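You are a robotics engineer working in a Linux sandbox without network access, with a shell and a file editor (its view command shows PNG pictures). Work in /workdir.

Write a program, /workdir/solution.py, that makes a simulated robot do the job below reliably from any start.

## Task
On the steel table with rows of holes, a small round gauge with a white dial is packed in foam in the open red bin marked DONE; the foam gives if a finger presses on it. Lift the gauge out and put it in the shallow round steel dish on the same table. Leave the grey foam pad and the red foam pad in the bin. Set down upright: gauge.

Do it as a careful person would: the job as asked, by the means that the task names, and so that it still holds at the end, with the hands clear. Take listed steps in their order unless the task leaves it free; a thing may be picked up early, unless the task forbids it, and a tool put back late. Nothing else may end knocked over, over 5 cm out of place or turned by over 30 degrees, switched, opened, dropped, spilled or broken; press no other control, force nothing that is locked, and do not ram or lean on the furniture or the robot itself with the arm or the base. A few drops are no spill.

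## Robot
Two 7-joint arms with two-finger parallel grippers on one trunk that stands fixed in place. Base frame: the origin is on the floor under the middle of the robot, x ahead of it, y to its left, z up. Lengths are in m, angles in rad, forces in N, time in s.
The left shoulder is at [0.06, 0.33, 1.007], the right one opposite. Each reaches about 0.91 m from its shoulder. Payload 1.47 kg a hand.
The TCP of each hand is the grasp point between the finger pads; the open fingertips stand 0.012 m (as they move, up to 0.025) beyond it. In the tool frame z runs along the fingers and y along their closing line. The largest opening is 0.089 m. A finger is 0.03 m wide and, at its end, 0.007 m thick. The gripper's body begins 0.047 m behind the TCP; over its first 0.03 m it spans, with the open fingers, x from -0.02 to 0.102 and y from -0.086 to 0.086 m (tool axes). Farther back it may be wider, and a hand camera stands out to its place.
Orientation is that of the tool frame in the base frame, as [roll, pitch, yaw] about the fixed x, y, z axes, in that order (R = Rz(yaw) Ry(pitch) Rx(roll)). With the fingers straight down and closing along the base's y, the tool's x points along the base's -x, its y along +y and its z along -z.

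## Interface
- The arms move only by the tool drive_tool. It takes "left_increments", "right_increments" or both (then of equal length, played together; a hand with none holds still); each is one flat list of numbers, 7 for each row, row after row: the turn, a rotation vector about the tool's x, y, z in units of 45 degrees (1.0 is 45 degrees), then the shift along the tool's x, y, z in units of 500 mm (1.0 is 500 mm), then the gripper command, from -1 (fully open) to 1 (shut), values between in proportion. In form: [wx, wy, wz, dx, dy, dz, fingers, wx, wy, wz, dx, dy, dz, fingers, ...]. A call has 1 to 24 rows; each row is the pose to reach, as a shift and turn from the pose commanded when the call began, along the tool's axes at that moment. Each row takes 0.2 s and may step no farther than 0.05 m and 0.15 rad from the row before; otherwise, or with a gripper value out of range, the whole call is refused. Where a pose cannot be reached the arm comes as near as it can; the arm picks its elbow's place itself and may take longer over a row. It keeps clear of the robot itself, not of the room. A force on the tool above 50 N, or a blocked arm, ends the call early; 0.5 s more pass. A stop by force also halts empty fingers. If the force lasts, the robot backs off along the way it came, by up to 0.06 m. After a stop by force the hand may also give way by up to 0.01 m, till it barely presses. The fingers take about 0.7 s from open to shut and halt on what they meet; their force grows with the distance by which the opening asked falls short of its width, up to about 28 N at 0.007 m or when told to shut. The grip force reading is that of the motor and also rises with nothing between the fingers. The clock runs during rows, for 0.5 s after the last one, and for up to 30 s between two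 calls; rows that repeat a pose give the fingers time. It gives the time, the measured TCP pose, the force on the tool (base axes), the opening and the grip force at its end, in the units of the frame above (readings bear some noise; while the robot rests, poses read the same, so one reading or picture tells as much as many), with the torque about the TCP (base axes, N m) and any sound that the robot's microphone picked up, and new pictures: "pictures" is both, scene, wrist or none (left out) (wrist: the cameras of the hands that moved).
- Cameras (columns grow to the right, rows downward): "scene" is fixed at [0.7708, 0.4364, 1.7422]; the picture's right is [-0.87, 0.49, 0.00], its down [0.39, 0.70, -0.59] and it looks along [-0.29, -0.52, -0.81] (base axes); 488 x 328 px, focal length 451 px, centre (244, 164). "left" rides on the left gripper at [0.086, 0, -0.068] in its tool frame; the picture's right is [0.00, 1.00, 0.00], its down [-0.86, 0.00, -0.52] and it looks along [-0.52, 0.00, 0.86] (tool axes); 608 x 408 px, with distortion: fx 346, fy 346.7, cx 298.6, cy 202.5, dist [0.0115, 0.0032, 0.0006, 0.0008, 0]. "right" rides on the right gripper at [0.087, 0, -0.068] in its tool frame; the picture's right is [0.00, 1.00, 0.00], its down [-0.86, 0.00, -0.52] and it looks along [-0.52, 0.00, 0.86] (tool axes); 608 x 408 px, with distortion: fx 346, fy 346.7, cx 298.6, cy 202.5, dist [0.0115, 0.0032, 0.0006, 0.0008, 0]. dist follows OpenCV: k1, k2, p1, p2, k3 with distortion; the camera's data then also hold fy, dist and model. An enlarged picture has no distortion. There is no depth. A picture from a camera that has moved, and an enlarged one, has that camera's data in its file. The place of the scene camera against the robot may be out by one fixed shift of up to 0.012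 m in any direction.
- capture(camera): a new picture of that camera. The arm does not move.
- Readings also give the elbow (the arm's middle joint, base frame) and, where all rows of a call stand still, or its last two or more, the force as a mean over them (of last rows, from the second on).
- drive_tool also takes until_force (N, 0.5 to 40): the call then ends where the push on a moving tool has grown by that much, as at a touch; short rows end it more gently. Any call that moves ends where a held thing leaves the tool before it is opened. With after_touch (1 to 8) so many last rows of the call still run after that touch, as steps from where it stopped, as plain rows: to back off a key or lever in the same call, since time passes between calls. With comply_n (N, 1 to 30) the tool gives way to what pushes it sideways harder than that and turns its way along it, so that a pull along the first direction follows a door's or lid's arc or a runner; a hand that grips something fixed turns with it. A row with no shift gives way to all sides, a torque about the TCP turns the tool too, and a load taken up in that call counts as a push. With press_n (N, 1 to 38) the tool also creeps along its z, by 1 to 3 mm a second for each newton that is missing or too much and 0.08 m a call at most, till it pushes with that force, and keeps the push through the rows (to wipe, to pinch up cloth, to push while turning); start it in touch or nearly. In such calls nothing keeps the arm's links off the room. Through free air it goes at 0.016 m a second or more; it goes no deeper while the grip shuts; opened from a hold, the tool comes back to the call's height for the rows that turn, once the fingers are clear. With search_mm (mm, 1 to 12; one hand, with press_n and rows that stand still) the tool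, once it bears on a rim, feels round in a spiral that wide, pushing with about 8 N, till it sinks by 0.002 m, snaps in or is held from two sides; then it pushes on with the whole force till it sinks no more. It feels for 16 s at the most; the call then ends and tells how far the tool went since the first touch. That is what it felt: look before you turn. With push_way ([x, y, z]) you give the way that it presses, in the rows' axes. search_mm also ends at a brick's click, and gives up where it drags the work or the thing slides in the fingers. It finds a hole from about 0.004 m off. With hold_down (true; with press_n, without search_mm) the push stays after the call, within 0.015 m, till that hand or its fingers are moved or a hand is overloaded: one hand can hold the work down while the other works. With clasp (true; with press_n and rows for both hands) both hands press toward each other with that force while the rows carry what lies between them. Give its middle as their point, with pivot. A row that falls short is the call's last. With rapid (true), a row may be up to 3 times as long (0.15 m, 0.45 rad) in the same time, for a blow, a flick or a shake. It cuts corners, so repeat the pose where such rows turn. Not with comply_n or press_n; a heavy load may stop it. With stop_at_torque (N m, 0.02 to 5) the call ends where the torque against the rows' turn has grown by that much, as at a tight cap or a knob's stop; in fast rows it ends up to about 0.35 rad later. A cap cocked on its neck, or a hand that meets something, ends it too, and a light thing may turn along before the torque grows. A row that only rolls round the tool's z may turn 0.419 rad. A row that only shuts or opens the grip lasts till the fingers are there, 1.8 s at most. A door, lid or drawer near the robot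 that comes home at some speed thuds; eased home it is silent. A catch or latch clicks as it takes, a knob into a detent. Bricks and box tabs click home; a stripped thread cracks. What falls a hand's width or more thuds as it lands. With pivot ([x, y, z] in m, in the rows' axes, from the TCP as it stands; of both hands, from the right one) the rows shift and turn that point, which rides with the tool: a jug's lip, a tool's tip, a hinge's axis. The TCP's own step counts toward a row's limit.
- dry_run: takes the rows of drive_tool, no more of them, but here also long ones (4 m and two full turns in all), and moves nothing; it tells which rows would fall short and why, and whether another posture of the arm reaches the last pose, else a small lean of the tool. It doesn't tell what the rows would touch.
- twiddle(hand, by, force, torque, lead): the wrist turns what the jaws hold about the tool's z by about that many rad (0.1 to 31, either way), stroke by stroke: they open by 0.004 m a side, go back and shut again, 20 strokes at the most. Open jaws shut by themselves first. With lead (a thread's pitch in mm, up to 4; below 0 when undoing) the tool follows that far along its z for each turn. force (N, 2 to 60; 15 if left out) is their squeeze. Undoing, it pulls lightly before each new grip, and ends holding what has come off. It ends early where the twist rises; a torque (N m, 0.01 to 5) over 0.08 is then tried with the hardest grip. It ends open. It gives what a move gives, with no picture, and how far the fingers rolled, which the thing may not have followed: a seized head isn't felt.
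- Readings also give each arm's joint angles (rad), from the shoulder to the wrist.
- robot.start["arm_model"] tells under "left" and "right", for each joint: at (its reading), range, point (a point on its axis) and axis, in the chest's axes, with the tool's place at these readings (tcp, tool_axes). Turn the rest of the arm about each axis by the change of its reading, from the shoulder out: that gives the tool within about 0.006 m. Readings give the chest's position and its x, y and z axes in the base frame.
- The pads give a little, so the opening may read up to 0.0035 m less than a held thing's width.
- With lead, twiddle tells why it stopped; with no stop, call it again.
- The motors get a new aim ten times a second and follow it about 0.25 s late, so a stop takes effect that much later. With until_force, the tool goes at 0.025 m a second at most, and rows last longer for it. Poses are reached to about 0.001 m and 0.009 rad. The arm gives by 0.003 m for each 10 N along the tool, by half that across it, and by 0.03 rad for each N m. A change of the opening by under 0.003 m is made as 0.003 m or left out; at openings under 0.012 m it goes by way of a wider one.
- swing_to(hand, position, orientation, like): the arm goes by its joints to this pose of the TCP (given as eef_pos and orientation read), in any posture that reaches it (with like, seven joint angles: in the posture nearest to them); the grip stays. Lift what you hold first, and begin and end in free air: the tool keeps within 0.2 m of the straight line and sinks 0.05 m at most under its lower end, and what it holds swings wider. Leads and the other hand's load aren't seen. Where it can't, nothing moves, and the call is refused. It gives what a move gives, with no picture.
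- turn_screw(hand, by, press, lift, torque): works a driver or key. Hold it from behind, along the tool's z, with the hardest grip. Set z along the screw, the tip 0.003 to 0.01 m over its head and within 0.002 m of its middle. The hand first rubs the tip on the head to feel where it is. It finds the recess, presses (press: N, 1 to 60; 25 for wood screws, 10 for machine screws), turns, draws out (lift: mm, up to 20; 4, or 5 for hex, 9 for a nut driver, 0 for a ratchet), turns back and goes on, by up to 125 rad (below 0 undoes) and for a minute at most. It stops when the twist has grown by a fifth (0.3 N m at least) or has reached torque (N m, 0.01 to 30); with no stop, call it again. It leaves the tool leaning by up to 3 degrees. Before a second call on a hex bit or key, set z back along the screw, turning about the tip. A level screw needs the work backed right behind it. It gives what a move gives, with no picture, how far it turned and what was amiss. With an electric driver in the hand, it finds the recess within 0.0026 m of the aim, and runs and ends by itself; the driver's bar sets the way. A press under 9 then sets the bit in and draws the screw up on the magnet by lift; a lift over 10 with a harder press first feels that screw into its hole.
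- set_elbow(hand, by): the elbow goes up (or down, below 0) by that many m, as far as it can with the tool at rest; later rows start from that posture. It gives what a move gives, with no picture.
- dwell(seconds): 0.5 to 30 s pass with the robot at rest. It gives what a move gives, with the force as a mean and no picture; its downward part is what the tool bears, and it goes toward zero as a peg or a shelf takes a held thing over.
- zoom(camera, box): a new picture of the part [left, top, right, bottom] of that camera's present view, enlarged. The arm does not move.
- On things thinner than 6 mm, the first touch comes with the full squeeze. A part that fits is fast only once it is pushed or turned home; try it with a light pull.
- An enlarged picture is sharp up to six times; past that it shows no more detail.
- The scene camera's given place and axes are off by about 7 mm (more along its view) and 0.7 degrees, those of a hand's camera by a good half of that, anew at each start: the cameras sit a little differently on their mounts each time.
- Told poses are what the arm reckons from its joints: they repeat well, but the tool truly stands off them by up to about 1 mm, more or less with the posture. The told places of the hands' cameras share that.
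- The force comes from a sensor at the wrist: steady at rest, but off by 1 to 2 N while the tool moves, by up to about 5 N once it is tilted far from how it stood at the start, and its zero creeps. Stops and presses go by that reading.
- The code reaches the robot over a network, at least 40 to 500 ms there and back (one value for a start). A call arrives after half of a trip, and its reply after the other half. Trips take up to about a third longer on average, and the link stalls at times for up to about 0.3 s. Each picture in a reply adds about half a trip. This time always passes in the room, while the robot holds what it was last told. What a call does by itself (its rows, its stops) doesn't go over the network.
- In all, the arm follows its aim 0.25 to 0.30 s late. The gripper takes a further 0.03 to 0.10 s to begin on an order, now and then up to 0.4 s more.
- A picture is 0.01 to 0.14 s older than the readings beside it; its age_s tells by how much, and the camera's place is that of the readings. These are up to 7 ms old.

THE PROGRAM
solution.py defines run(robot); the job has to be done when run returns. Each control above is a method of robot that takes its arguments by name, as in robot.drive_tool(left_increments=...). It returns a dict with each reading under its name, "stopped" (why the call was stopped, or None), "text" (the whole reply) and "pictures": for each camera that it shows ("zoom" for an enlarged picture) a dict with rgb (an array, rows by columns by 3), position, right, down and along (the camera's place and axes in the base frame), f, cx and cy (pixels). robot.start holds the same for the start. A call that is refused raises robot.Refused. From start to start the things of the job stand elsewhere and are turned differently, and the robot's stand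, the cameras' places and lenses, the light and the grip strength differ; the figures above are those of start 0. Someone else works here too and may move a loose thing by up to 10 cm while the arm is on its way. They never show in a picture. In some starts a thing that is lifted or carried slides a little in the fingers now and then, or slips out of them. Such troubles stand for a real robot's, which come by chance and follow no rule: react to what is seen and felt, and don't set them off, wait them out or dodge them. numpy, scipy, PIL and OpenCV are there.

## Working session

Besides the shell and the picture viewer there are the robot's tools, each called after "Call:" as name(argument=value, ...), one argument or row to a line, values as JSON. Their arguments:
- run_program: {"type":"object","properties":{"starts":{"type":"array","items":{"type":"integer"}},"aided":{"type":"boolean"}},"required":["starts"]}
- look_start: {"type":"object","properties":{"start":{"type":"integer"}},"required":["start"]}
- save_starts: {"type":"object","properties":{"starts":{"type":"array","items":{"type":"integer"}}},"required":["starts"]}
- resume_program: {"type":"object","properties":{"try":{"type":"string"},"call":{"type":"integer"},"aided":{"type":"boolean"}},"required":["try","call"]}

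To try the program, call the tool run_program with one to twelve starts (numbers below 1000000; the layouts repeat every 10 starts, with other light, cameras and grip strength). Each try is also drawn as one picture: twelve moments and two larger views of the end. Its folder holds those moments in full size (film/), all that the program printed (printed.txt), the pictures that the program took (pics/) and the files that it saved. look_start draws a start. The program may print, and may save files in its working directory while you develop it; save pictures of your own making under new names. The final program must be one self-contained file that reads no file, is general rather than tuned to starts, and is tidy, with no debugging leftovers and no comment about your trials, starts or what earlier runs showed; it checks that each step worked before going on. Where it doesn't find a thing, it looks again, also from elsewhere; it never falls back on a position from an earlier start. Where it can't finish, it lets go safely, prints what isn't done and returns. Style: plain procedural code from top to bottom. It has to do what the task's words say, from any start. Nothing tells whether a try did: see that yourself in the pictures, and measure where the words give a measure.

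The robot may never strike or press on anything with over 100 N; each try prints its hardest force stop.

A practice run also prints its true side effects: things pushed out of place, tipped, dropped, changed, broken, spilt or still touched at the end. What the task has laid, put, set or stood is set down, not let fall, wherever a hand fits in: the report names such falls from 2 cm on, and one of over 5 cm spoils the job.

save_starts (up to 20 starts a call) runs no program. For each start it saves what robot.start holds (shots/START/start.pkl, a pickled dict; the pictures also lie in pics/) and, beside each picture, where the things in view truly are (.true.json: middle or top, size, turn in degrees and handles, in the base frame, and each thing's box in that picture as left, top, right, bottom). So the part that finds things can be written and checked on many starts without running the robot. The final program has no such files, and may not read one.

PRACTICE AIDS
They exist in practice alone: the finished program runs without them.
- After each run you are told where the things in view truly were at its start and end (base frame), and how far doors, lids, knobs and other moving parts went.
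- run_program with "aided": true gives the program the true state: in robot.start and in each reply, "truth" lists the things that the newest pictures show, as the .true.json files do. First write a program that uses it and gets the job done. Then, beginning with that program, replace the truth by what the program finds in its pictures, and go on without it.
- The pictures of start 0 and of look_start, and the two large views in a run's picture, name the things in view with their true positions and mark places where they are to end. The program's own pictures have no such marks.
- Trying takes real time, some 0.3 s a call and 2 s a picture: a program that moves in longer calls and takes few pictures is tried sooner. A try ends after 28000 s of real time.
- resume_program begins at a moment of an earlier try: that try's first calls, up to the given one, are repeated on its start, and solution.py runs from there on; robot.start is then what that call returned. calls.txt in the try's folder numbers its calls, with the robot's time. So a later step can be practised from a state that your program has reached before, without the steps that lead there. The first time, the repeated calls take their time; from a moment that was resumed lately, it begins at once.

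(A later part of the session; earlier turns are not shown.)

```bash
cd /workdir && ls && cat mk.sh && wc -l p_*.py && cat p_run.py
```

```text
__pycache__
b0.png
b1.png
b2.png
big.py
dev.py
ex1.py
ex2.py
ex3.py
ex4.py
ex5.py
ex6.py
g.png
geo.py
grid.py
lastpics.py
lib0.py
m.png
m0.png
m1.png
m2.png
m3.png
m4.png
mk.sh
mont.py
p_debug.py
p_dish.py
p_gauge.py
p_head.py
p_plan.py
p_run.py
p_see.py
pdev.py
pics
rect.py
runs
shots
solution.py
start0
t.py
t2.py
t3.py
t4.py
t5.py
t6.py
tab.py
tri.py
x1.py
x2.py
x3.py
#!/bin/bash
# mk.sh dev|final
cat p_head.py p_see.py p_gauge.py p_dish.py p_plan.py p_run.py > solution.py
if [ "$1" = final ]; then sed -i '/^ *DEBUG(/d' solution.py; else cat p_debug.py $2 >> solution.py; fi
python -m py_compile solution.py && wc -l solution.py
   33 p_debug.py
  123 p_dish.py
  132 p_gauge.py
   36 p_head.py
  223 p_plan.py
  404 p_run.py
  162 p_see.py
 1113 total


# ---------------------------------------------------------------- moving

def rows_from(start, poses, opening):
    rows = []
    for tcp, axes in poses:
        rows += [*Rotation.from_matrix(start[1].T @ axes).as_rotvec() / (np.pi / 4),
                 *(tcp - start[0]) @ start[1] / 0.5, np.clip(1 - 2 * opening / WIDEST, -1, 1)]
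    return [float(number) for number in rows]


def in_reach(arm, poses):
    """Whether the arm can go through these poses in turn."""
    start = pose_of(arm['now'])
    path = [pose for first, second in zip([start] + poses, poses) for pose in between(first, second, 4)[1:]]
    try:
        reply = arm['robot'].dry_run(left_increments=rows_from(start, path, arm['opening']))
    except arm['robot'].Refused:
        return False
    return 'fall short' not in reply['text']


def angle_between(first, second):
    return Rotation.from_matrix(first[1].T @ second[1]).magnitude()


def drive(arm, poses, step, picture=False, **guard):
    """Go through the poses with so many m a row; False if the move was stopped."""
    start = pose_of(arm['now'])
    path = []
    for first, second in zip([start] + poses, poses):
        count = max(np.linalg.norm(second[0] - first[0]) / step, angle_between(first, second) / 0.12, 1)
        path += between(first, second, int(np.ceil(count)))[1:]
    while path:
        part, path = path[:22], path[22:]
        options = dict(guard, pictures='wrist') if picture and not path else guard
        arm['now'] = arm['robot'].drive_tool(left_increments=rows_from(start, part, arm['opening']), **options)
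        if arm['now']['stopped'] or np.linalg.norm(pose_of(arm['now'])[0] - part[-1][0]) > 0.01:
            return False
        start = pose_of(arm['now'])
    return True


def travel(arm, world, goal, held=None):
    """Go to a pose over the things on the table and clear of the frame; False if the hand did not get there."""
    points, floor, dip, step = hand_points(max(arm['opening'], arm['now']['left_grip_width'])), CLEAR, 0.0, 0.03
    if held is not None:
        points, floor, dip, step = np.vstack([points, gauge_shell(held)]), CLEAR + 0.015, 0.035, 0.02
    start = pose_of(arm['now'])
    turn = abs(swing_and_twist(*goal)[1] - swing_and_twist(*start)[1])
    count = max(np.linalg.norm(goal[0] - start[0]) / step, max(turn, angle_between(start, goal)) / 0.11, 1)
    path = [kept_clear(world, pose, points, floor, dip) for pose in between(start, goal, int(np.ceil(count * 1.1)))]
    return drive(arm, path, step, picture=True) and angle_between(pose_of(arm['now']), path[-1]) < 0.06


def centre_wrist(arm):
    """Roll the hand to the middle of its last joint's range, from where it is plain which way round it may turn."""
    tcp, axes = start = pose_of(arm['now'])
    rolls = Rotation.from_rotvec(np.outer(np.linspace(0, arm['now']['left_joint angles'][6], 13)[1:], UP)).as_matrix()
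    arm['now'] = arm['robot'].drive_tool(left_increments=rows_from(start, [(tcp, axes @ roll) for roll in rolls], WIDEST))


def set_fingers(arm, opening):
    arm['opening'] = opening
    pose = pose_of(arm['now'])
    arm['now'] = arm['robot'].drive_tool(left_increments=rows_from(pose, [pose], opening))


def back_off(arm, width):
    """Let go and take the fingers away from the gauge."""
    set_fingers(arm, width + 0.018)
    tcp, axes = pose_of(arm['now'])
    drive(arm, [(tcp + way_out(axes), axes)], 0.01, picture=True)


# ---------------------------------------------------------------- looking

def hand_view(arm):
    """What the hand's camera shows now, from where that camera truly sits."""
    now = arm['now']
    pictures = now.get('pictures') or {}
    view = view_of(pictures['left'] if 'left' in pictures else arm['robot'].capture(camera='left')['pictures']['left'])
    if arm['offset_fit'] < 0.8 and now['left_grip_width'] > WIDEST - 0.002:
        offset, fit = camera_offset(view, now)
        if fit > arm['offset_fit']:
            arm['offset'], arm['offset_fit'] = offset, fit
    return dict(view, position=view['position'] + pose_of(now)[1] @ arm['offset'])


def other_views(arm):
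    """What the scene camera and the right hand's camera show now."""
    pictures = arm['now'].get('pictures') or {}
    return [view_of(pictures[name] if name in pictures else arm['robot'].capture(camera=name)['pictures'][name], slack)
            for name, slack in (('scene', 13), ('right', 7))]


def viewpoint(target, heading, slant, distance):
    """The pose in which the camera has the target just above its picture's middle, clear of the fingers."""
    axes = Rotation.from_euler('yz', [0.45 - slant, heading]).as_matrix() @ FINGERS_DOWN
    return target + distance * (np.cos(slant) * UP - np.sin(slant) * level(heading)) - axes @ CAMERA, axes


def look_from(arm, world, pose):
    arm['opening'] = WIDEST
    travel(arm, world, pose)
    return without_hand(hand_view(arm), arm['now'])


def set_frame(world, posts):
    """The frame stands along the line of its posts; without them it is taken to be right behind the dish."""
    ahead = level(bearing(world['dish']))
    world.update(posts=posts, frame=world['dish'] + 0.04 * ahead, ahead=ahead)
    if len(posts) == 2:
        normal = unit(np.cross(UP, posts[1] - posts[0]))
        if abs(normal @ ahead) > 0.5:
            world.update(frame=posts[0], ahead=normal * np.sign(normal @ ahead))
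    world['left'] = np.cross(UP, world['ahead'])
    world['right_limit'] = min(world['bin'][:2] @ world['left'][:2], world['dish'] @ world['left']) - 0.15


def survey(arm):
    """Find the bin, the dish, the frame and the other things on the table; None if bin or dish is missing."""
    views = other_views(arm) + [without_hand(hand_view(arm), arm['now'])]
    centre_wrist(arm)
    tcp = pose_of(arm['now'])[0]
    near = tcp + 0.2 * level(0.0)
    for turn in (-0.4, 0.4, None):
        bin_pose = find_bin(views[:2] + views[-1:], near, 0.4)
        if bin_pose is None:
            bin_pose = find_bin(views[-1:], near, 0.4)
        dish, rim = find_dish(views, near, 0.45)
        if bin_pose is not None and rim > 0.42:
            break
        if turn is None:
            return None
        drive(arm, [(tcp, viewpoint(near, bearing(tcp) + turn, 0.7, 0.3)[1])], 0.03, picture=True)
        views.append(without_hand(hand_view(arm), arm['now']))
    world = {'bin': bin_pose, 'dish': dish, 'red': np.empty((0, 2)), 'failed': []}
    set_frame(world, [])
    for turn in (0.3, 0.7):
        views.append(look_from(arm, world, viewpoint(dish, bearing(dish) - turn, 0.75, 0.46)))
        posts = find_posts(views, dish, bin_pose)
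        if len(posts) == 2:
            break
    update_dish(world, views[-1])
    set_frame(world, posts)
    world['red'] = red_things(views[-1], dish, bin_pose)
    return world


def update_dish(world, view):
    """Follow the dish if the view shows it well; False if the view does not bear out where it is thought to be."""
    here, rim_here = find_dish([view], world['dish'], 0.008)
    there, rim_there = find_dish([view], world['dish'], 0.13)
    if rim_there > max(0.4, rim_here + 0.1):
        world['dish'] = there
    elif rim_here > 0.4:
        world['dish'] = here
    return max(rim_here, rim_there - 0.15) > 0.25


def look_for_dish(arm, world, held=None):
    """Step back and look for the dish afresh."""
    pose = viewpoint(world['dish'], bearing(world['dish']) - 0.3, 0.65, 0.4)
    travel(arm, world, pose, held)
    return update_dish(world, without_hand(hand_view(arm), arm['now'], held))


def two_viewpoints(world, target, used):
    """Two poses with a free sight of the target from different sides, other than those used before."""
    probes = target + [[0, 0, -0.012]] + 0.016 * level(np.arange(6) * np.pi / 3)
    points, options = hand_points(WIDEST), []
    for twist in np.arange(0.3, 6.0, 0.25):
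        for slant in (0.2, 0.35, 0.5, 0.7, 0.9):
            for distance in (0.22, 0.3):
                pose = viewpoint(target, bearing(target) - twist, slant, distance)
                camera = pose[0] + pose[1] @ CAMERA
                if np.linalg.norm(kept_clear(world, pose, points, CLEAR)[0] - pose[0]) < 0.005:
                    hidden = bin_wall(world['bin'], camera, unit(probes - camera)) < np.linalg.norm(probes - camera, axis=1)
                    again = sum(np.linalg.norm(camera - other) < 0.06 for other in used)
                    cost = 0.2 * twist + 3 * hidden.mean() + 1.5 * abs(slant - 0.5) + 4 * distance + 0.7 * again
                    options.append((cost, pose, unit(camera - target)))
    if not options:
        return []
    first = min(options, key=lambda option: option[0])
    second = min(options, key=lambda option: option[0] + 4 * abs(np.linalg.norm(option[2] - first[2]) - 0.5))
    return [second[1], first[1]]


def locate_gauge(arm, world, guess):
    """Look for the gauge, first at the guess, then wherever brass shows, then all round the bin; None if not found."""
    middle = np.array([*world['bin'][:2], TABLE + 0.025])
    toward_dish = (world['dish'] - middle) * [1, 1, 0]
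    targets, used = [guess], []
    rounds = [middle, middle + 0.5 * toward_dish, middle + toward_dish + 0.025 * UP]
    rounds += [middle + left * world['left'] + ahead * world['ahead'] for left, ahead in ((0, 0.14), (0.2, 0), (0, -0.1))]
    for turn in range(12):
        target = (targets or rounds or [guess + 0]).pop(0)
        views = [look_from(arm, world, pose) for pose in two_viewpoints(world, target, used)]
        if not views:
            continue
        used += [view['position'] for view in views]
        world['bin'] = find_bin(views, world['bin'], 0.15, world['bin'])
        gauge = find_gauge(views, target, 0.25, world['bin'])
        if gauge is not None:
            matches = [match(view, gauge, world['bin']) for view in views]
            DEBUG('seen', gauge, matches)
            aim_again = turn % 3 != 2
            off_centre = np.linalg.norm(gauge[:2] - target[:2]) > 0.05
            if min(matches) > 2.5 and np.mean(matches) > 3.5 and not (aim_again and off_centre):
                return gauge
            if max(matches) > 1.5 and aim_again:
                targets.insert(0, np.array([*gauge[:2], np.clip(gauge[2], TABLE + 0.02, TABLE + 0.06)]))
                continue
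        if not targets and turn < 6:
            hints = [point for view in views + other_views(arm) for point, along in gauge_hints(view, middle, 0.4) if along < 0]
            targets = sorted(hints, key=lambda point: np.linalg.norm(point - guess))[:1]
    return None


def gauge_in_hand(arm, held, width):
    """Where the gauge now sits between the fingers, or None if it is gone."""
    now = arm['now']
    if 'left the tool' in (now['stopped'] or '') or now['left_grip_width'] < 0.4 * width:
        return None
    pose, view = pose_of(now), hand_view(arm)
    expected, closing = to_base(pose, held), pose[1][:, 1]

    def between_pads(gauges):
        offsets = (gauges - expected).reshape(-1, 2, 3)
        return expected + (offsets - (offsets @ closing)[..., None] * closing).reshape(-1, 6)

    def best(starts):
        """Fit from each start with its axis kept; turning and shifting sideways need more proof than sinking."""
        fits = np.array([fit_gauge([view], start, 0.004, 0.0, None, between_pads) for start in starts])
        doubt = 3 * np.linalg.norm(fits[:, 3:] - expected[3:], axis=1) + 50 * np.linalg.norm(fits[:, :2] - expected[:2], axis=1)
        return fits[np.argmax(gauge_scores([view], fits, expected[:3] - 0.01 * UP, 0.065, 12000, 0.001, None) - doubt)]

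    gauge = best([expected - [0, 0, sunk, 0, 0, 0] for sunk in (0, 0.012, 0.024)])
    turned = Rotation.from_rotvec(np.outer([-0.45, -0.3, -0.15, 0, 0.15, 0.3, 0.45], closing)).apply(gauge[3:])
    gauge = best([np.concatenate([gauge[:3] + 0.02 * (gauge[3:] - axis), axis]) for axis in turned])
    DEBUG('held', gauge, match(view, gauge))
    return to_tool(pose, gauge) if match(view, gauge) > 3 else held


def gauge_near(arm, world, gauge):
    """The gauge as the hand's camera now shows it close to where it is thought to be, or None."""
    view = without_hand(hand_view(arm), arm['now'])
    seen = fit_gauge([view], gauge, 0.003, 0.08, world['bin'])
    aside = np.cross(seen[:3] + 0.02 * seen[3:] - gauge[:3] - 0.02 * gauge[3:], unit(view['position'] - gauge[:3]))
    DEBUG('near', seen, (match(view, seen, world['bin']), np.linalg.norm(aside)))
    return seen if match(view, seen, world['bin']) > 2.5 and np.linalg.norm(aside) < 0.006 else None


def stands_in_dish(world, gauge):
    return (gauge[5] > np.cos(np.radians(10)) and np.linalg.norm((gauge[:3] - world['dish'])[:2]) < DISH_RADIUS - 0.025
            and TABLE + 0.005 < underside(gauge) < TABLE + DISH_HEIGHT + 0.015)


# ---------------------------------------------------------------- the job

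def take(arm, world, gauge, pose, held, width, recheck):
    """Grip the gauge and lift it clear of the bin; how it is then held, or None."""
    tcp, axes = pose
    arm['opening'] = width + 0.014
    if not travel(arm, world, (tcp + way_out(axes), axes)):
        world['failed'].append(pose)
        return None
    if recheck and gauge_near(arm, world, gauge) is None:
        print('The gauge is not where it was.')
        return None
    drive(arm, [(tcp + 0.7 * way_out(axes), axes), pose], 0.01, until_force=10)
    if np.linalg.norm(pose_of(arm['now'])[0] - tcp) < 0.008:
        set_fingers(arm, 0.0)
    if arm['opening'] > 0 or abs(arm['now']['left_grip_width'] - width) > 0.007:
        print('The fingers did not close on the gauge.')
        world['failed'].append(pose)
        back_off(arm, width)
        return None
    start = pose_of(arm['now'])
    held = np.array([*to_tool(start, gauge)[:3] * [1, 0, 1], *held[3:]])
    points = np.vstack([hand_points(width), gauge_shell(held)])
    rises = np.linspace(0, CLEAR + 0.02 - underside(gauge), 11)[1:]
    drive(arm, [kept_clear(world, (start[0] + rise * UP, start[1]), points, TABLE) for rise in rises], 0.0125, picture=True)
    return still_held(arm, held, width)


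def still_held(arm, held, width):
    """How the gauge is held now; if it has slipped out, note where, open the fingers and give None."""
    arm['lost_at'] = to_base(pose_of(arm['now']), held)[:3]
    held = gauge_in_hand(arm, held, width)
    if held is None:
        print('The gauge slipped out of the fingers.')
        arm['robot'].dwell(seconds=0.5)
        set_fingers(arm, width + 0.014)
    return held


def lower(arm, depth):
    """Lower the hand slowly until it touches; whether it did."""
    tcp, axes = pose_of(arm['now'])
    drive(arm, [(tcp - depth * UP, axes)], 0.002, picture=True, until_force=2.5)
    return bool(arm['now']['stopped'])


def set_down(arm, world, held, width, places):
    """Carry the gauge to one of the places, or to the dish if there are none, and let go once it rests there.

    Gives the gauge as it was left, or None if it was lost or could not be set down."""
    for _ in range(6):
        options = placings(world, places or dish_places(world), held[None], width)
        option = next((option for option in options[:4] if in_reach(arm, way_in(option[1], not places))), None)
        if option is None:
            if places:
                break
            places = table_places(world)
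            continue
        _, (tcp, axes), before, place = option
        dish = world['dish']
        travel(arm, world, way_in((tcp, axes), not places)[0], held)
        held = still_held(arm, held, width)
        if held is None:
            return None
        if not places:
            view = without_hand(hand_view(arm), arm['now'], held)
            if -view['along'][2] > 0.4 and not update_dish(world, view):
                look_for_dish(arm, world, held)
        if np.linalg.norm(world['dish'] - dish) > 0.01 or np.linalg.norm(held[3:] - before[3:]) > 0.07:
            continue
        tcp = place[:3] + (world['dish'] - dish) - axes @ held[:3]
        drive(arm, [(tcp + 0.03 * UP, axes), (tcp + 0.012 * UP, axes)], 0.01, until_force=4)
        for _ in range(3):
            touched = 'left the tool' in (arm['now']['stopped'] or '') or lower(arm, pose_of(arm['now'])[0][2] - tcp[2] + 0.015)
            held = still_held(arm, held, width)
            if held is None:
                return None
            gauge = to_base(pose_of(arm['now']), held)
            gap = underside(gauge) - underside(place)
            DEBUG('touch', gauge, (touched, gap))
            if touched and gap < 0.005 and gauge[3:] @ place[3:] > np.cos(np.radians(9)):
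                back_off(arm, width)
                return gauge
            if not touched or gap < 0.005:
                break
    put_down_here(arm, width)
    return None


def put_down_here(arm, width):
    """Let go safely: lower the gauge until it rests on something, then open."""
    for _ in range(2):
        lower(arm, pose_of(arm['now'])[0][2] - TABLE - 0.02)
    back_off(arm, width)


def do_job(arm):
    """Gives what is left undone, or None."""
    world = survey(arm)
    if world is None:
        return 'the red bin or the steel dish was not found, so the gauge was not moved'
    guess, last, set_gently = np.array([*world['bin'][:2], TABLE + BIN_FLOOR + HALF_GAUGE]), None, False
    for attempt in range(10):
        gauge = locate_gauge(arm, world, guess)
        if gauge is None:
            return 'the gauge was not found, so it is not in the dish'
        if attempt:
            look_for_dish(arm, world)
        gauge = settled(world, gauge)
        if set_gently and stands_in_dish(world, gauge):
            return None
        plan = plan_pick(arm, world, gauge)
        if plan is None:
            return 'there is no room to grip the gauge and stand it in the dish'
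        pose, held, width, to_dish = plan
        DEBUG('plan', gauge, plan)
        recheck = last is None or np.linalg.norm(gauge[:3] - last[:3]) > 0.005
        last, set_gently, arm['lost_at'] = gauge, False, gauge[:3]
        held = take(arm, world, gauge, pose, held, width, recheck)
        if held is not None:
            places = None if to_dish else table_places(world)
            if grip_offset(held, width)[2] > 0.02 and gauge[5] > 0.99 and attempt < 4:
                print('The gauge has slid to the fingertips; setting it back for a new grip.')
                places = [(0.0, gauge)]
            left = set_down(arm, world, held, width, places)
            set_gently = left is not None
            if set_gently and places is None:
                left = gauge_near(arm, world, left)
                dish_seen = update_dish(world, without_hand(hand_view(arm), arm['now']))
                if left is not None and dish_seen and stands_in_dish(world, left):
                    return None
        guess = np.array([*arm['lost_at'][:2], TABLE + 0.03])
    return 'the gauge does not stand in the dish after many attempts'


def run(robot):
    arm = {'robot': robot, 'now': robot.start, 'opening': WIDEST, 'offset': np.zeros(3), 'offset_fit': 0.4}
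    try:
        undone = do_job(arm)
    except robot.Refused as refusal:
        undone = f'the gauge may not be in the dish, since a move was refused ({refusal})'
        if arm['opening'] == 0:
            put_down_here(arm, arm['now']['left_grip_width'])
    print(f'Not done: {undone}.' if undone else 'The gauge stands upright in the dish.')
```

```bash
cd /workdir && cat p_head.py p_plan.py
```

```text
"""Lift the gauge out of its foam in the red bin and stand it upright in the steel dish, with the left arm.

A gauge is six numbers: its middle and the unit axis from foot to dial, in the base frame or, as `held`,
in tool axes. A pose is (TCP, matrix of the tool's axes). `arm` keeps the robot and its last reply,
`world` what has been found on the table.
"""
import cv2
import numpy as np
from scipy import ndimage
from scipy.spatial import cKDTree
from scipy.spatial.transform import Rotation

# Sizes of the things, in m.
TABLE = 0.90
BIN_HALF_LENGTH, BIN_HALF_WIDTH, BIN_HEIGHT, BIN_FRONT, BIN_FLOOR = 0.085, 0.0525, 0.075, 0.042, 0.004
FOAM_GAP, GREY_FOAM, RED_FOAM = 0.026, 0.039, 0.026
DISH_RADIUS, DISH_HEIGHT = 0.072, 0.028
PLATE_HALF, PLATE_HEIGHT, POST_HEIGHT = 0.05, 0.008, 0.18
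# The gauge as cylinders (radius, from, to) along its axis, counted from its middle.
FOOT, STEM, CASE = (0.0129, -0.029, -0.019), (0.0065, -0.019, 0.012), (0.022, 0.012, 0.028)
DIAL_RADIUS, HALF_GAUGE = 0.0206, 0.029

# The robot.
SHOULDER = np.array([0.06, 0.33, 1.007])
CAMERA = np.array([0.086, 0.0, -0.068])
FINGERS_DOWN = np.diag([-1.0, 1.0, -1.0])
WIDEST = 0.0887
# Corners of an open finger as its camera sees it, in tool axes, with y counted from the pad's face.
FINGER_OUTLINE = np.array([[0.014, 0.0095, 0.002], [0.014, 0.0095, 0.014], [0.014, 0.001, 0.013],
                           [-0.0153, 0.001, 0.0123], [-0.0153, 0.001, -0.012]])

UP = np.array([0.0, 0.0, 1.0])
CELL = 0.002                        # spacing of the search grids
CLEAR = TABLE + BIN_HEIGHT + 0.01   # the hand travels above this height
LEAN = np.radians(22)               # the hand leans back by this much, away from the frame behind the dish
RANDOM = np.random.default_rng(0)


# ---------------------------------------------------------------- room for the hand

def hand_points(opening):
    """Points on the outside of the hand and wrist, in tool axes."""
    half, tip = opening / 2, finger_reach(opening)
    knuckle = 0.054 + 0.72 * half
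    finger = [(half, tip), (half + 0.0095, tip), (half + 0.0105, tip / 2), (half + 0.011, 0), (half + 0.014, -0.01),
              (half + 0.016, -0.02), (half + 0.023, -0.03), (half + 0.03, -0.04), (knuckle, -0.058), (knuckle, -0.08)]
    camera = [(0.103, -0.057), (0.115, -0.078), (0.085, -0.068), (0.068, -0.079), (0.1, -0.1)]
    return np.array([(x, side * y, z) for side in (-1, 1) for y, z in finger for x in (-0.015, 0.015)]
                    + [(x, y, z) for x in (-0.03, 0.03) for y in (-0.05, 0, 0.05) for z in (-0.065, -0.14)]
                    + [(-0.058, y, z) for y in (-0.016, 0.016) for z in (-0.085, -0.135)]
                    + [(x, y, z) for y in (-0.021, 0.021) for x, z in camera]
                    + [(*(0.055 * level(turn))[:2], z) for turn in np.arange(8) * np.pi / 4 for z in (-0.17, -0.29)])


def frame_room(world, points):
    """How far each point may still go toward the frame; low down there is room under it, between the posts."""
    allowed = 1.5 * np.maximum(TABLE + POST_HEIGHT - points[..., 2], 0)
    for post in world['posts']:
        allowed = np.minimum(allowed, 2 * np.maximum(abs((points - post) @ world['left']) - 0.028, 0))
    return allowed - 0.03 - (points - world['frame']) @ world['ahead']


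def side_room(world, points):
    """How far each point may still go to the right: the hand keeps to its own side of the work."""
    return points @ world['left'] - world['right_limit']


def red_distance(world, points):
    """How far each point is, over the table, from the other red things; infinite from 0.12 m on."""
    return cKDTree(world['red']).query(points[:, :2], distance_upper_bound=0.12)[0]


def clearance(world, points, in_bin):
    """Least distance of each set of points from the table and all that stands on it, the foam apart."""
    height = points[..., 2]
    back, outside = bin_places(world['bin'], points)
    room = [height - TABLE - BIN_FLOOR * in_bin, frame_room(world, points) + 0.012, side_room(world, points),
            np.maximum(np.maximum(-outside - 0.003, outside - 0.03) if in_bin else outside, height - bin_rim(back))]
    for centre, radius, top in [(world['dish'], DISH_RADIUS, DISH_HEIGHT)] + [(post, 0.062, 0.014) for post in world['posts']]:
        room.append(np.maximum(np.linalg.norm((points - centre)[..., :2], axis=-1) - radius, height - TABLE - top))
    red = height - TABLE - 0.07
    low = red < 0.03
    red[low] = np.maximum(red[low], red_distance(world, points[low]) - 0.02)
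    return np.min(room + [red], axis=(0, -1))


def foam_dent(world, points):
    """How deep each set of points would press into the foam."""
    back, outside = bin_places(world['bin'], points)
    top = TABLE + np.where(back > 0, GREY_FOAM, RED_FOAM)
    return np.max((top - points[..., 2]) * ((outside < -0.01) & (abs(back) > FOAM_GAP)), axis=-1, initial=0)


def swing_and_twist(tcp, axes):
    """The tool's lean as a rotation vector, and its turn about the upright: 0 to 2 pi between the wrist's stops."""
    turn = Rotation.from_matrix(axes @ FINGERS_DOWN)
    quaternion = turn.as_quat()
    twist = 2 * np.arctan2(quaternion[..., 2], quaternion[..., 3])
    swing = (turn * Rotation.from_rotvec(-np.multiply.outer(twist, UP))).as_rotvec()
    return swing, (twist - bearing(tcp)) % (2 * np.pi)


def bearing(point):
    """Heading from the shoulder to a point."""
    return np.arctan2(point[..., 1] - SHOULDER[1], point[..., 0] - SHOULDER[0])


def between(first, second, count):
    """Poses from one to the other, turning the way round that the wrist allows."""
    (swing0, twist0), (swing1, twist1) = swing_and_twist(*first), swing_and_twist(*second)
    poses = []
    for share in np.linspace(0, 1, count + 1):
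        tcp = first[0] + share * (second[0] - first[0])
        twist = Rotation.from_rotvec((bearing(tcp) + twist0 + share * (twist1 - twist0)) * UP)
        poses.append((tcp, (Rotation.from_rotvec(swing0 + share * (swing1 - swing0)) * twist).as_matrix() @ FINGERS_DOWN))
    return poses


def kept_clear(world, pose, points, floor, dip=0.0):
    """The pose, shifted to keep these points off the frame and above the floor height, less the dip where nothing tall stands."""
    tcp, axes = pose
    around = points @ axes.T
    free = np.minimum(bin_places(world['bin'], tcp + around)[1] - 0.02, red_distance(world, tcp + around) - 0.05)
    tcp = tcp + UP * max(np.max(floor - np.clip(free, 0, dip) - (tcp + around)[:, 2]), 0)
    tcp = tcp + world['left'] * max(-side_room(world, tcp + around).min(), 0)
    return tcp - world['ahead'] * max(-frame_room(world, tcp + around).min(), 0), axes


def way_out(axes):
    """The shift that takes open fingers up and back off the gauge, in their own plane."""
    rise = unit(UP - axes[..., 2:, 1] * axes[..., 1])
    return 0.1 * unit(rise - axes[..., 2])


def way_in(pose, to_dish):
    """Poses that lead down to where the gauge is set; the dish is come at from the front, to keep it in sight."""
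    tcp, axes = pose
    return [(tcp + 0.04 * UP - 0.06 * to_dish * level(bearing(tcp)), axes), (tcp + 0.03 * UP, axes), pose]


# ---------------------------------------------------------------- choosing grips and places

def grips():
    """Ways to hold the gauge, as (width, list of held): across the case, across the foot, and end to end."""
    def across(along, degrees, depths):
        return np.array([[aside + along * np.sin(slant), 0, beyond + along * np.cos(slant), -np.sin(slant), 0, -np.cos(slant)]
                         for slant in LEAN + np.radians(degrees) for beyond in depths for aside in (0, -0.006, 0.006, -0.011, 0.011)])
    return [(2 * CASE[0], across(0.02, np.arange(-126, 85, 6), (0, 0.005, 0.01))),
            (2 * FOOT[0], across(-0.024, np.arange(48, 270, 12), (0, 0.006, 0.011, 0.015))),
            (2 * HALF_GAUGE, np.array([[0, 0, beyond, 0, side, 0] for side in (-1, 1) for beyond in (0.005, 0.011)]))]


def basis(axis, hint):
    side = unit(np.cross(axis, hint))
    return np.stack([axis, side, np.cross(axis, side)], axis=-1)


def postures(world, gauge, helds, width):
    """Poses of the open hand that have room with the gauge there, the best for each held: (cost, pose, held)."""
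    rolls = Rotation.from_rotvec(np.outer(np.arange(36) * np.pi / 18, [1, 0, 0])).as_matrix()
    outer = basis(gauge[3:], UP + 0.001 * level(world['bin'][2])) @ rolls
    inner = basis(helds[:, 3:], np.cross([0, 1, 0], helds[:, 3:]) + [0.001, 0, 0])
    axes = np.einsum('rij,hkj->hrik', outer, inner).reshape(-1, 3, 3)
    which = np.repeat(np.arange(len(helds)), len(rolls))
    tcp = gauge[:3] - np.einsum('nij,nj->ni', axes, helds[which, :3])
    lean = np.arccos(np.clip(-axes[:, 2, 2], -1, 1))
    twist = swing_and_twist(tcp, axes)[1]
    wrist_underside = tcp[:, 2] + 0.247 * np.cos(lean) - 0.125 * np.sin(lean)
    usable = (wrist_underside > CLEAR) & (abs(twist - np.pi) < 3.0)
    if not usable.any():
        return []
    tcp, axes, which, lean, twist = tcp[usable], axes[usable], which[usable], lean[usable], twist[usable]

    points = tcp[:, None] + hand_points(width + 0.014) @ axes.transpose(0, 2, 1)
    in_bin = bin_places(world['bin'], gauge[:3])[1] < 0
    out = way_out(axes)[:, None]
    room = np.min([clearance(world, points + shift, in_bin) for shift in (0, 0.03 * UP, 0.3 * out, 0.6 * out, out)], axis=0)
    dent = foam_dent(world, points)
    cost = (60 * np.maximum(0.01 - room, 0) + 10 * dent + 60 * np.maximum(dent - 0.012, 0)
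            + 1.5 * np.maximum(lean - 0.45, 0) ** 2 + 0.5 * abs(axes[:, 2, 1])
            + 0.1 * abs(twist - 6.0) + 4 * np.maximum(abs(twist - np.pi) - 2.85, 0) ** 2)
    for failed in world['failed']:
        cost += 0.8 * ((np.linalg.norm(tcp - failed[0], axis=1) < 0.02) & (np.sum(axes * failed[1], axis=(1, 2)) > 2.9))
    best = {}
    for i in np.argsort(cost):
        if room[i] > 0.002 and dent[i] < 0.022:
            best.setdefault(which[i], (cost[i], (tcp[i], axes[i]), helds[which[i]]))
    return list(best.values())


def standing(point):
    """A gauge that stands upright on this point."""
    return np.concatenate([point + HALF_GAUGE * UP, UP])


def dish_places(world):
    """Where the gauge may stand in the dish, as (cost, gauge): in the middle unless the frame is in the way."""
    return [(40 * back, standing(world['dish'] - back * world['ahead'])) for back in (0, 0.015, 0.03)]


def table_places(world):
    """Where a gauge in an awkward grip can be stood, laid or tipped onto its side on the bare table, to be taken anew."""
    known = np.array([[*world['bin'][:2], TABLE], world['dish'], *world['posts']])
    spots = RANDOM.dirichlet(np.full(len(known), 0.7), 300) @ known + 0.04 * RANDOM.uniform(-1, 1, (300, 1)) * world['left']
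    spots[:, 2] = TABLE
    room = np.min([bin_places(world['bin'], spots)[1], np.linalg.norm(spots - world['dish'], axis=1) - DISH_RADIUS + 0.02,
                   (world['frame'] - spots) @ world['ahead'] - 0.05, red_distance(world, spots) - 0.02], axis=0)
    places = []
    for _, spot in peaks(room[None], spots[None], 0.05, 3):
        places.append((0.0, standing(spot)))
        for way in (world['left'], -world['ahead'], unit(world['left'] - world['ahead']), unit(world['left'] + world['ahead'])):
            for cost, rise in ((0.6, 0.21), (1.0, -0.35)):
                lying = np.concatenate([spot, unit(way + rise * UP)])
                lying[2] += TABLE - underside(lying)
                places.append((cost, lying))
    return places


def placings(world, places, helds, width):
    """Ways to set a held gauge on one of the places, cheapest first: (cost, pose, held, place)."""
    options = [(cost + extra, pose, held, place)
               for extra, place in places for cost, pose, held in postures(world, place, helds, width)]
    return sorted(options, key=lambda option: option[0])


def plan_pick(arm, world, gauge):
    """A grip on the gauge from which it can go to the dish, or else to the table: (pose, held, width, to_dish)."""
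    takes = [(width, postures(world, gauge, helds, width)) for width, helds in grips()]
    for to_dish in (True, False):
        plans = []
        for width, options in takes[:1] if to_dish else takes:
            found = {held.tobytes(): (cost + grip_cost(held, width), pose) for cost, pose, held in options}
            helds = sorted((held for _, _, held in options), key=lambda held: found[held.tobytes()][0])
            if helds:
                places = dish_places(world) if to_dish else table_places(world)
                for cost, put, held, _ in placings(world, places, np.array(helds[:400 if to_dish else 40]), width):
                    take_cost, take = found[held.tobytes()]
                    plans.append((cost + take_cost, take, put, held, width))
        refused = []
        for _, take, put, held, width in sorted(plans, key=lambda plan: plan[0]):
            if len(refused) < 10 and all(np.sum(take[1] * a) + np.sum(put[1] * b) < 5.95 for a, b in refused):
                if in_reach(arm, [(take[0] + way_out(take[1]), take[1]), take, (take[0] + 0.1 * UP, take[1]), *way_in(put, to_dish)]):
                    return take, held, width, to_dish
                refused.append((take[1], put[1]))
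        if gauge[5] > 0.99:
            break
    return None


def grip_offset(held, width):
    """Where the gripped part of the gauge lies from the TCP, in tool axes."""
    along = 0.02 if width == 2 * CASE[0] else -0.024 if width == 2 * FOOT[0] else 0.0
    return held[:3] + along * held[3:]


def grip_cost(held, width):
    """Best is the case between the middles of the pads, with the hand leaning back a little."""
    slant = np.arctan2(-held[3], -held[5])
    return 50 * np.linalg.norm(grip_offset(held, width)) + (0.6 * min(abs(slant - LEAN), 0.6) if width == 2 * CASE[0] else 0.6)
```

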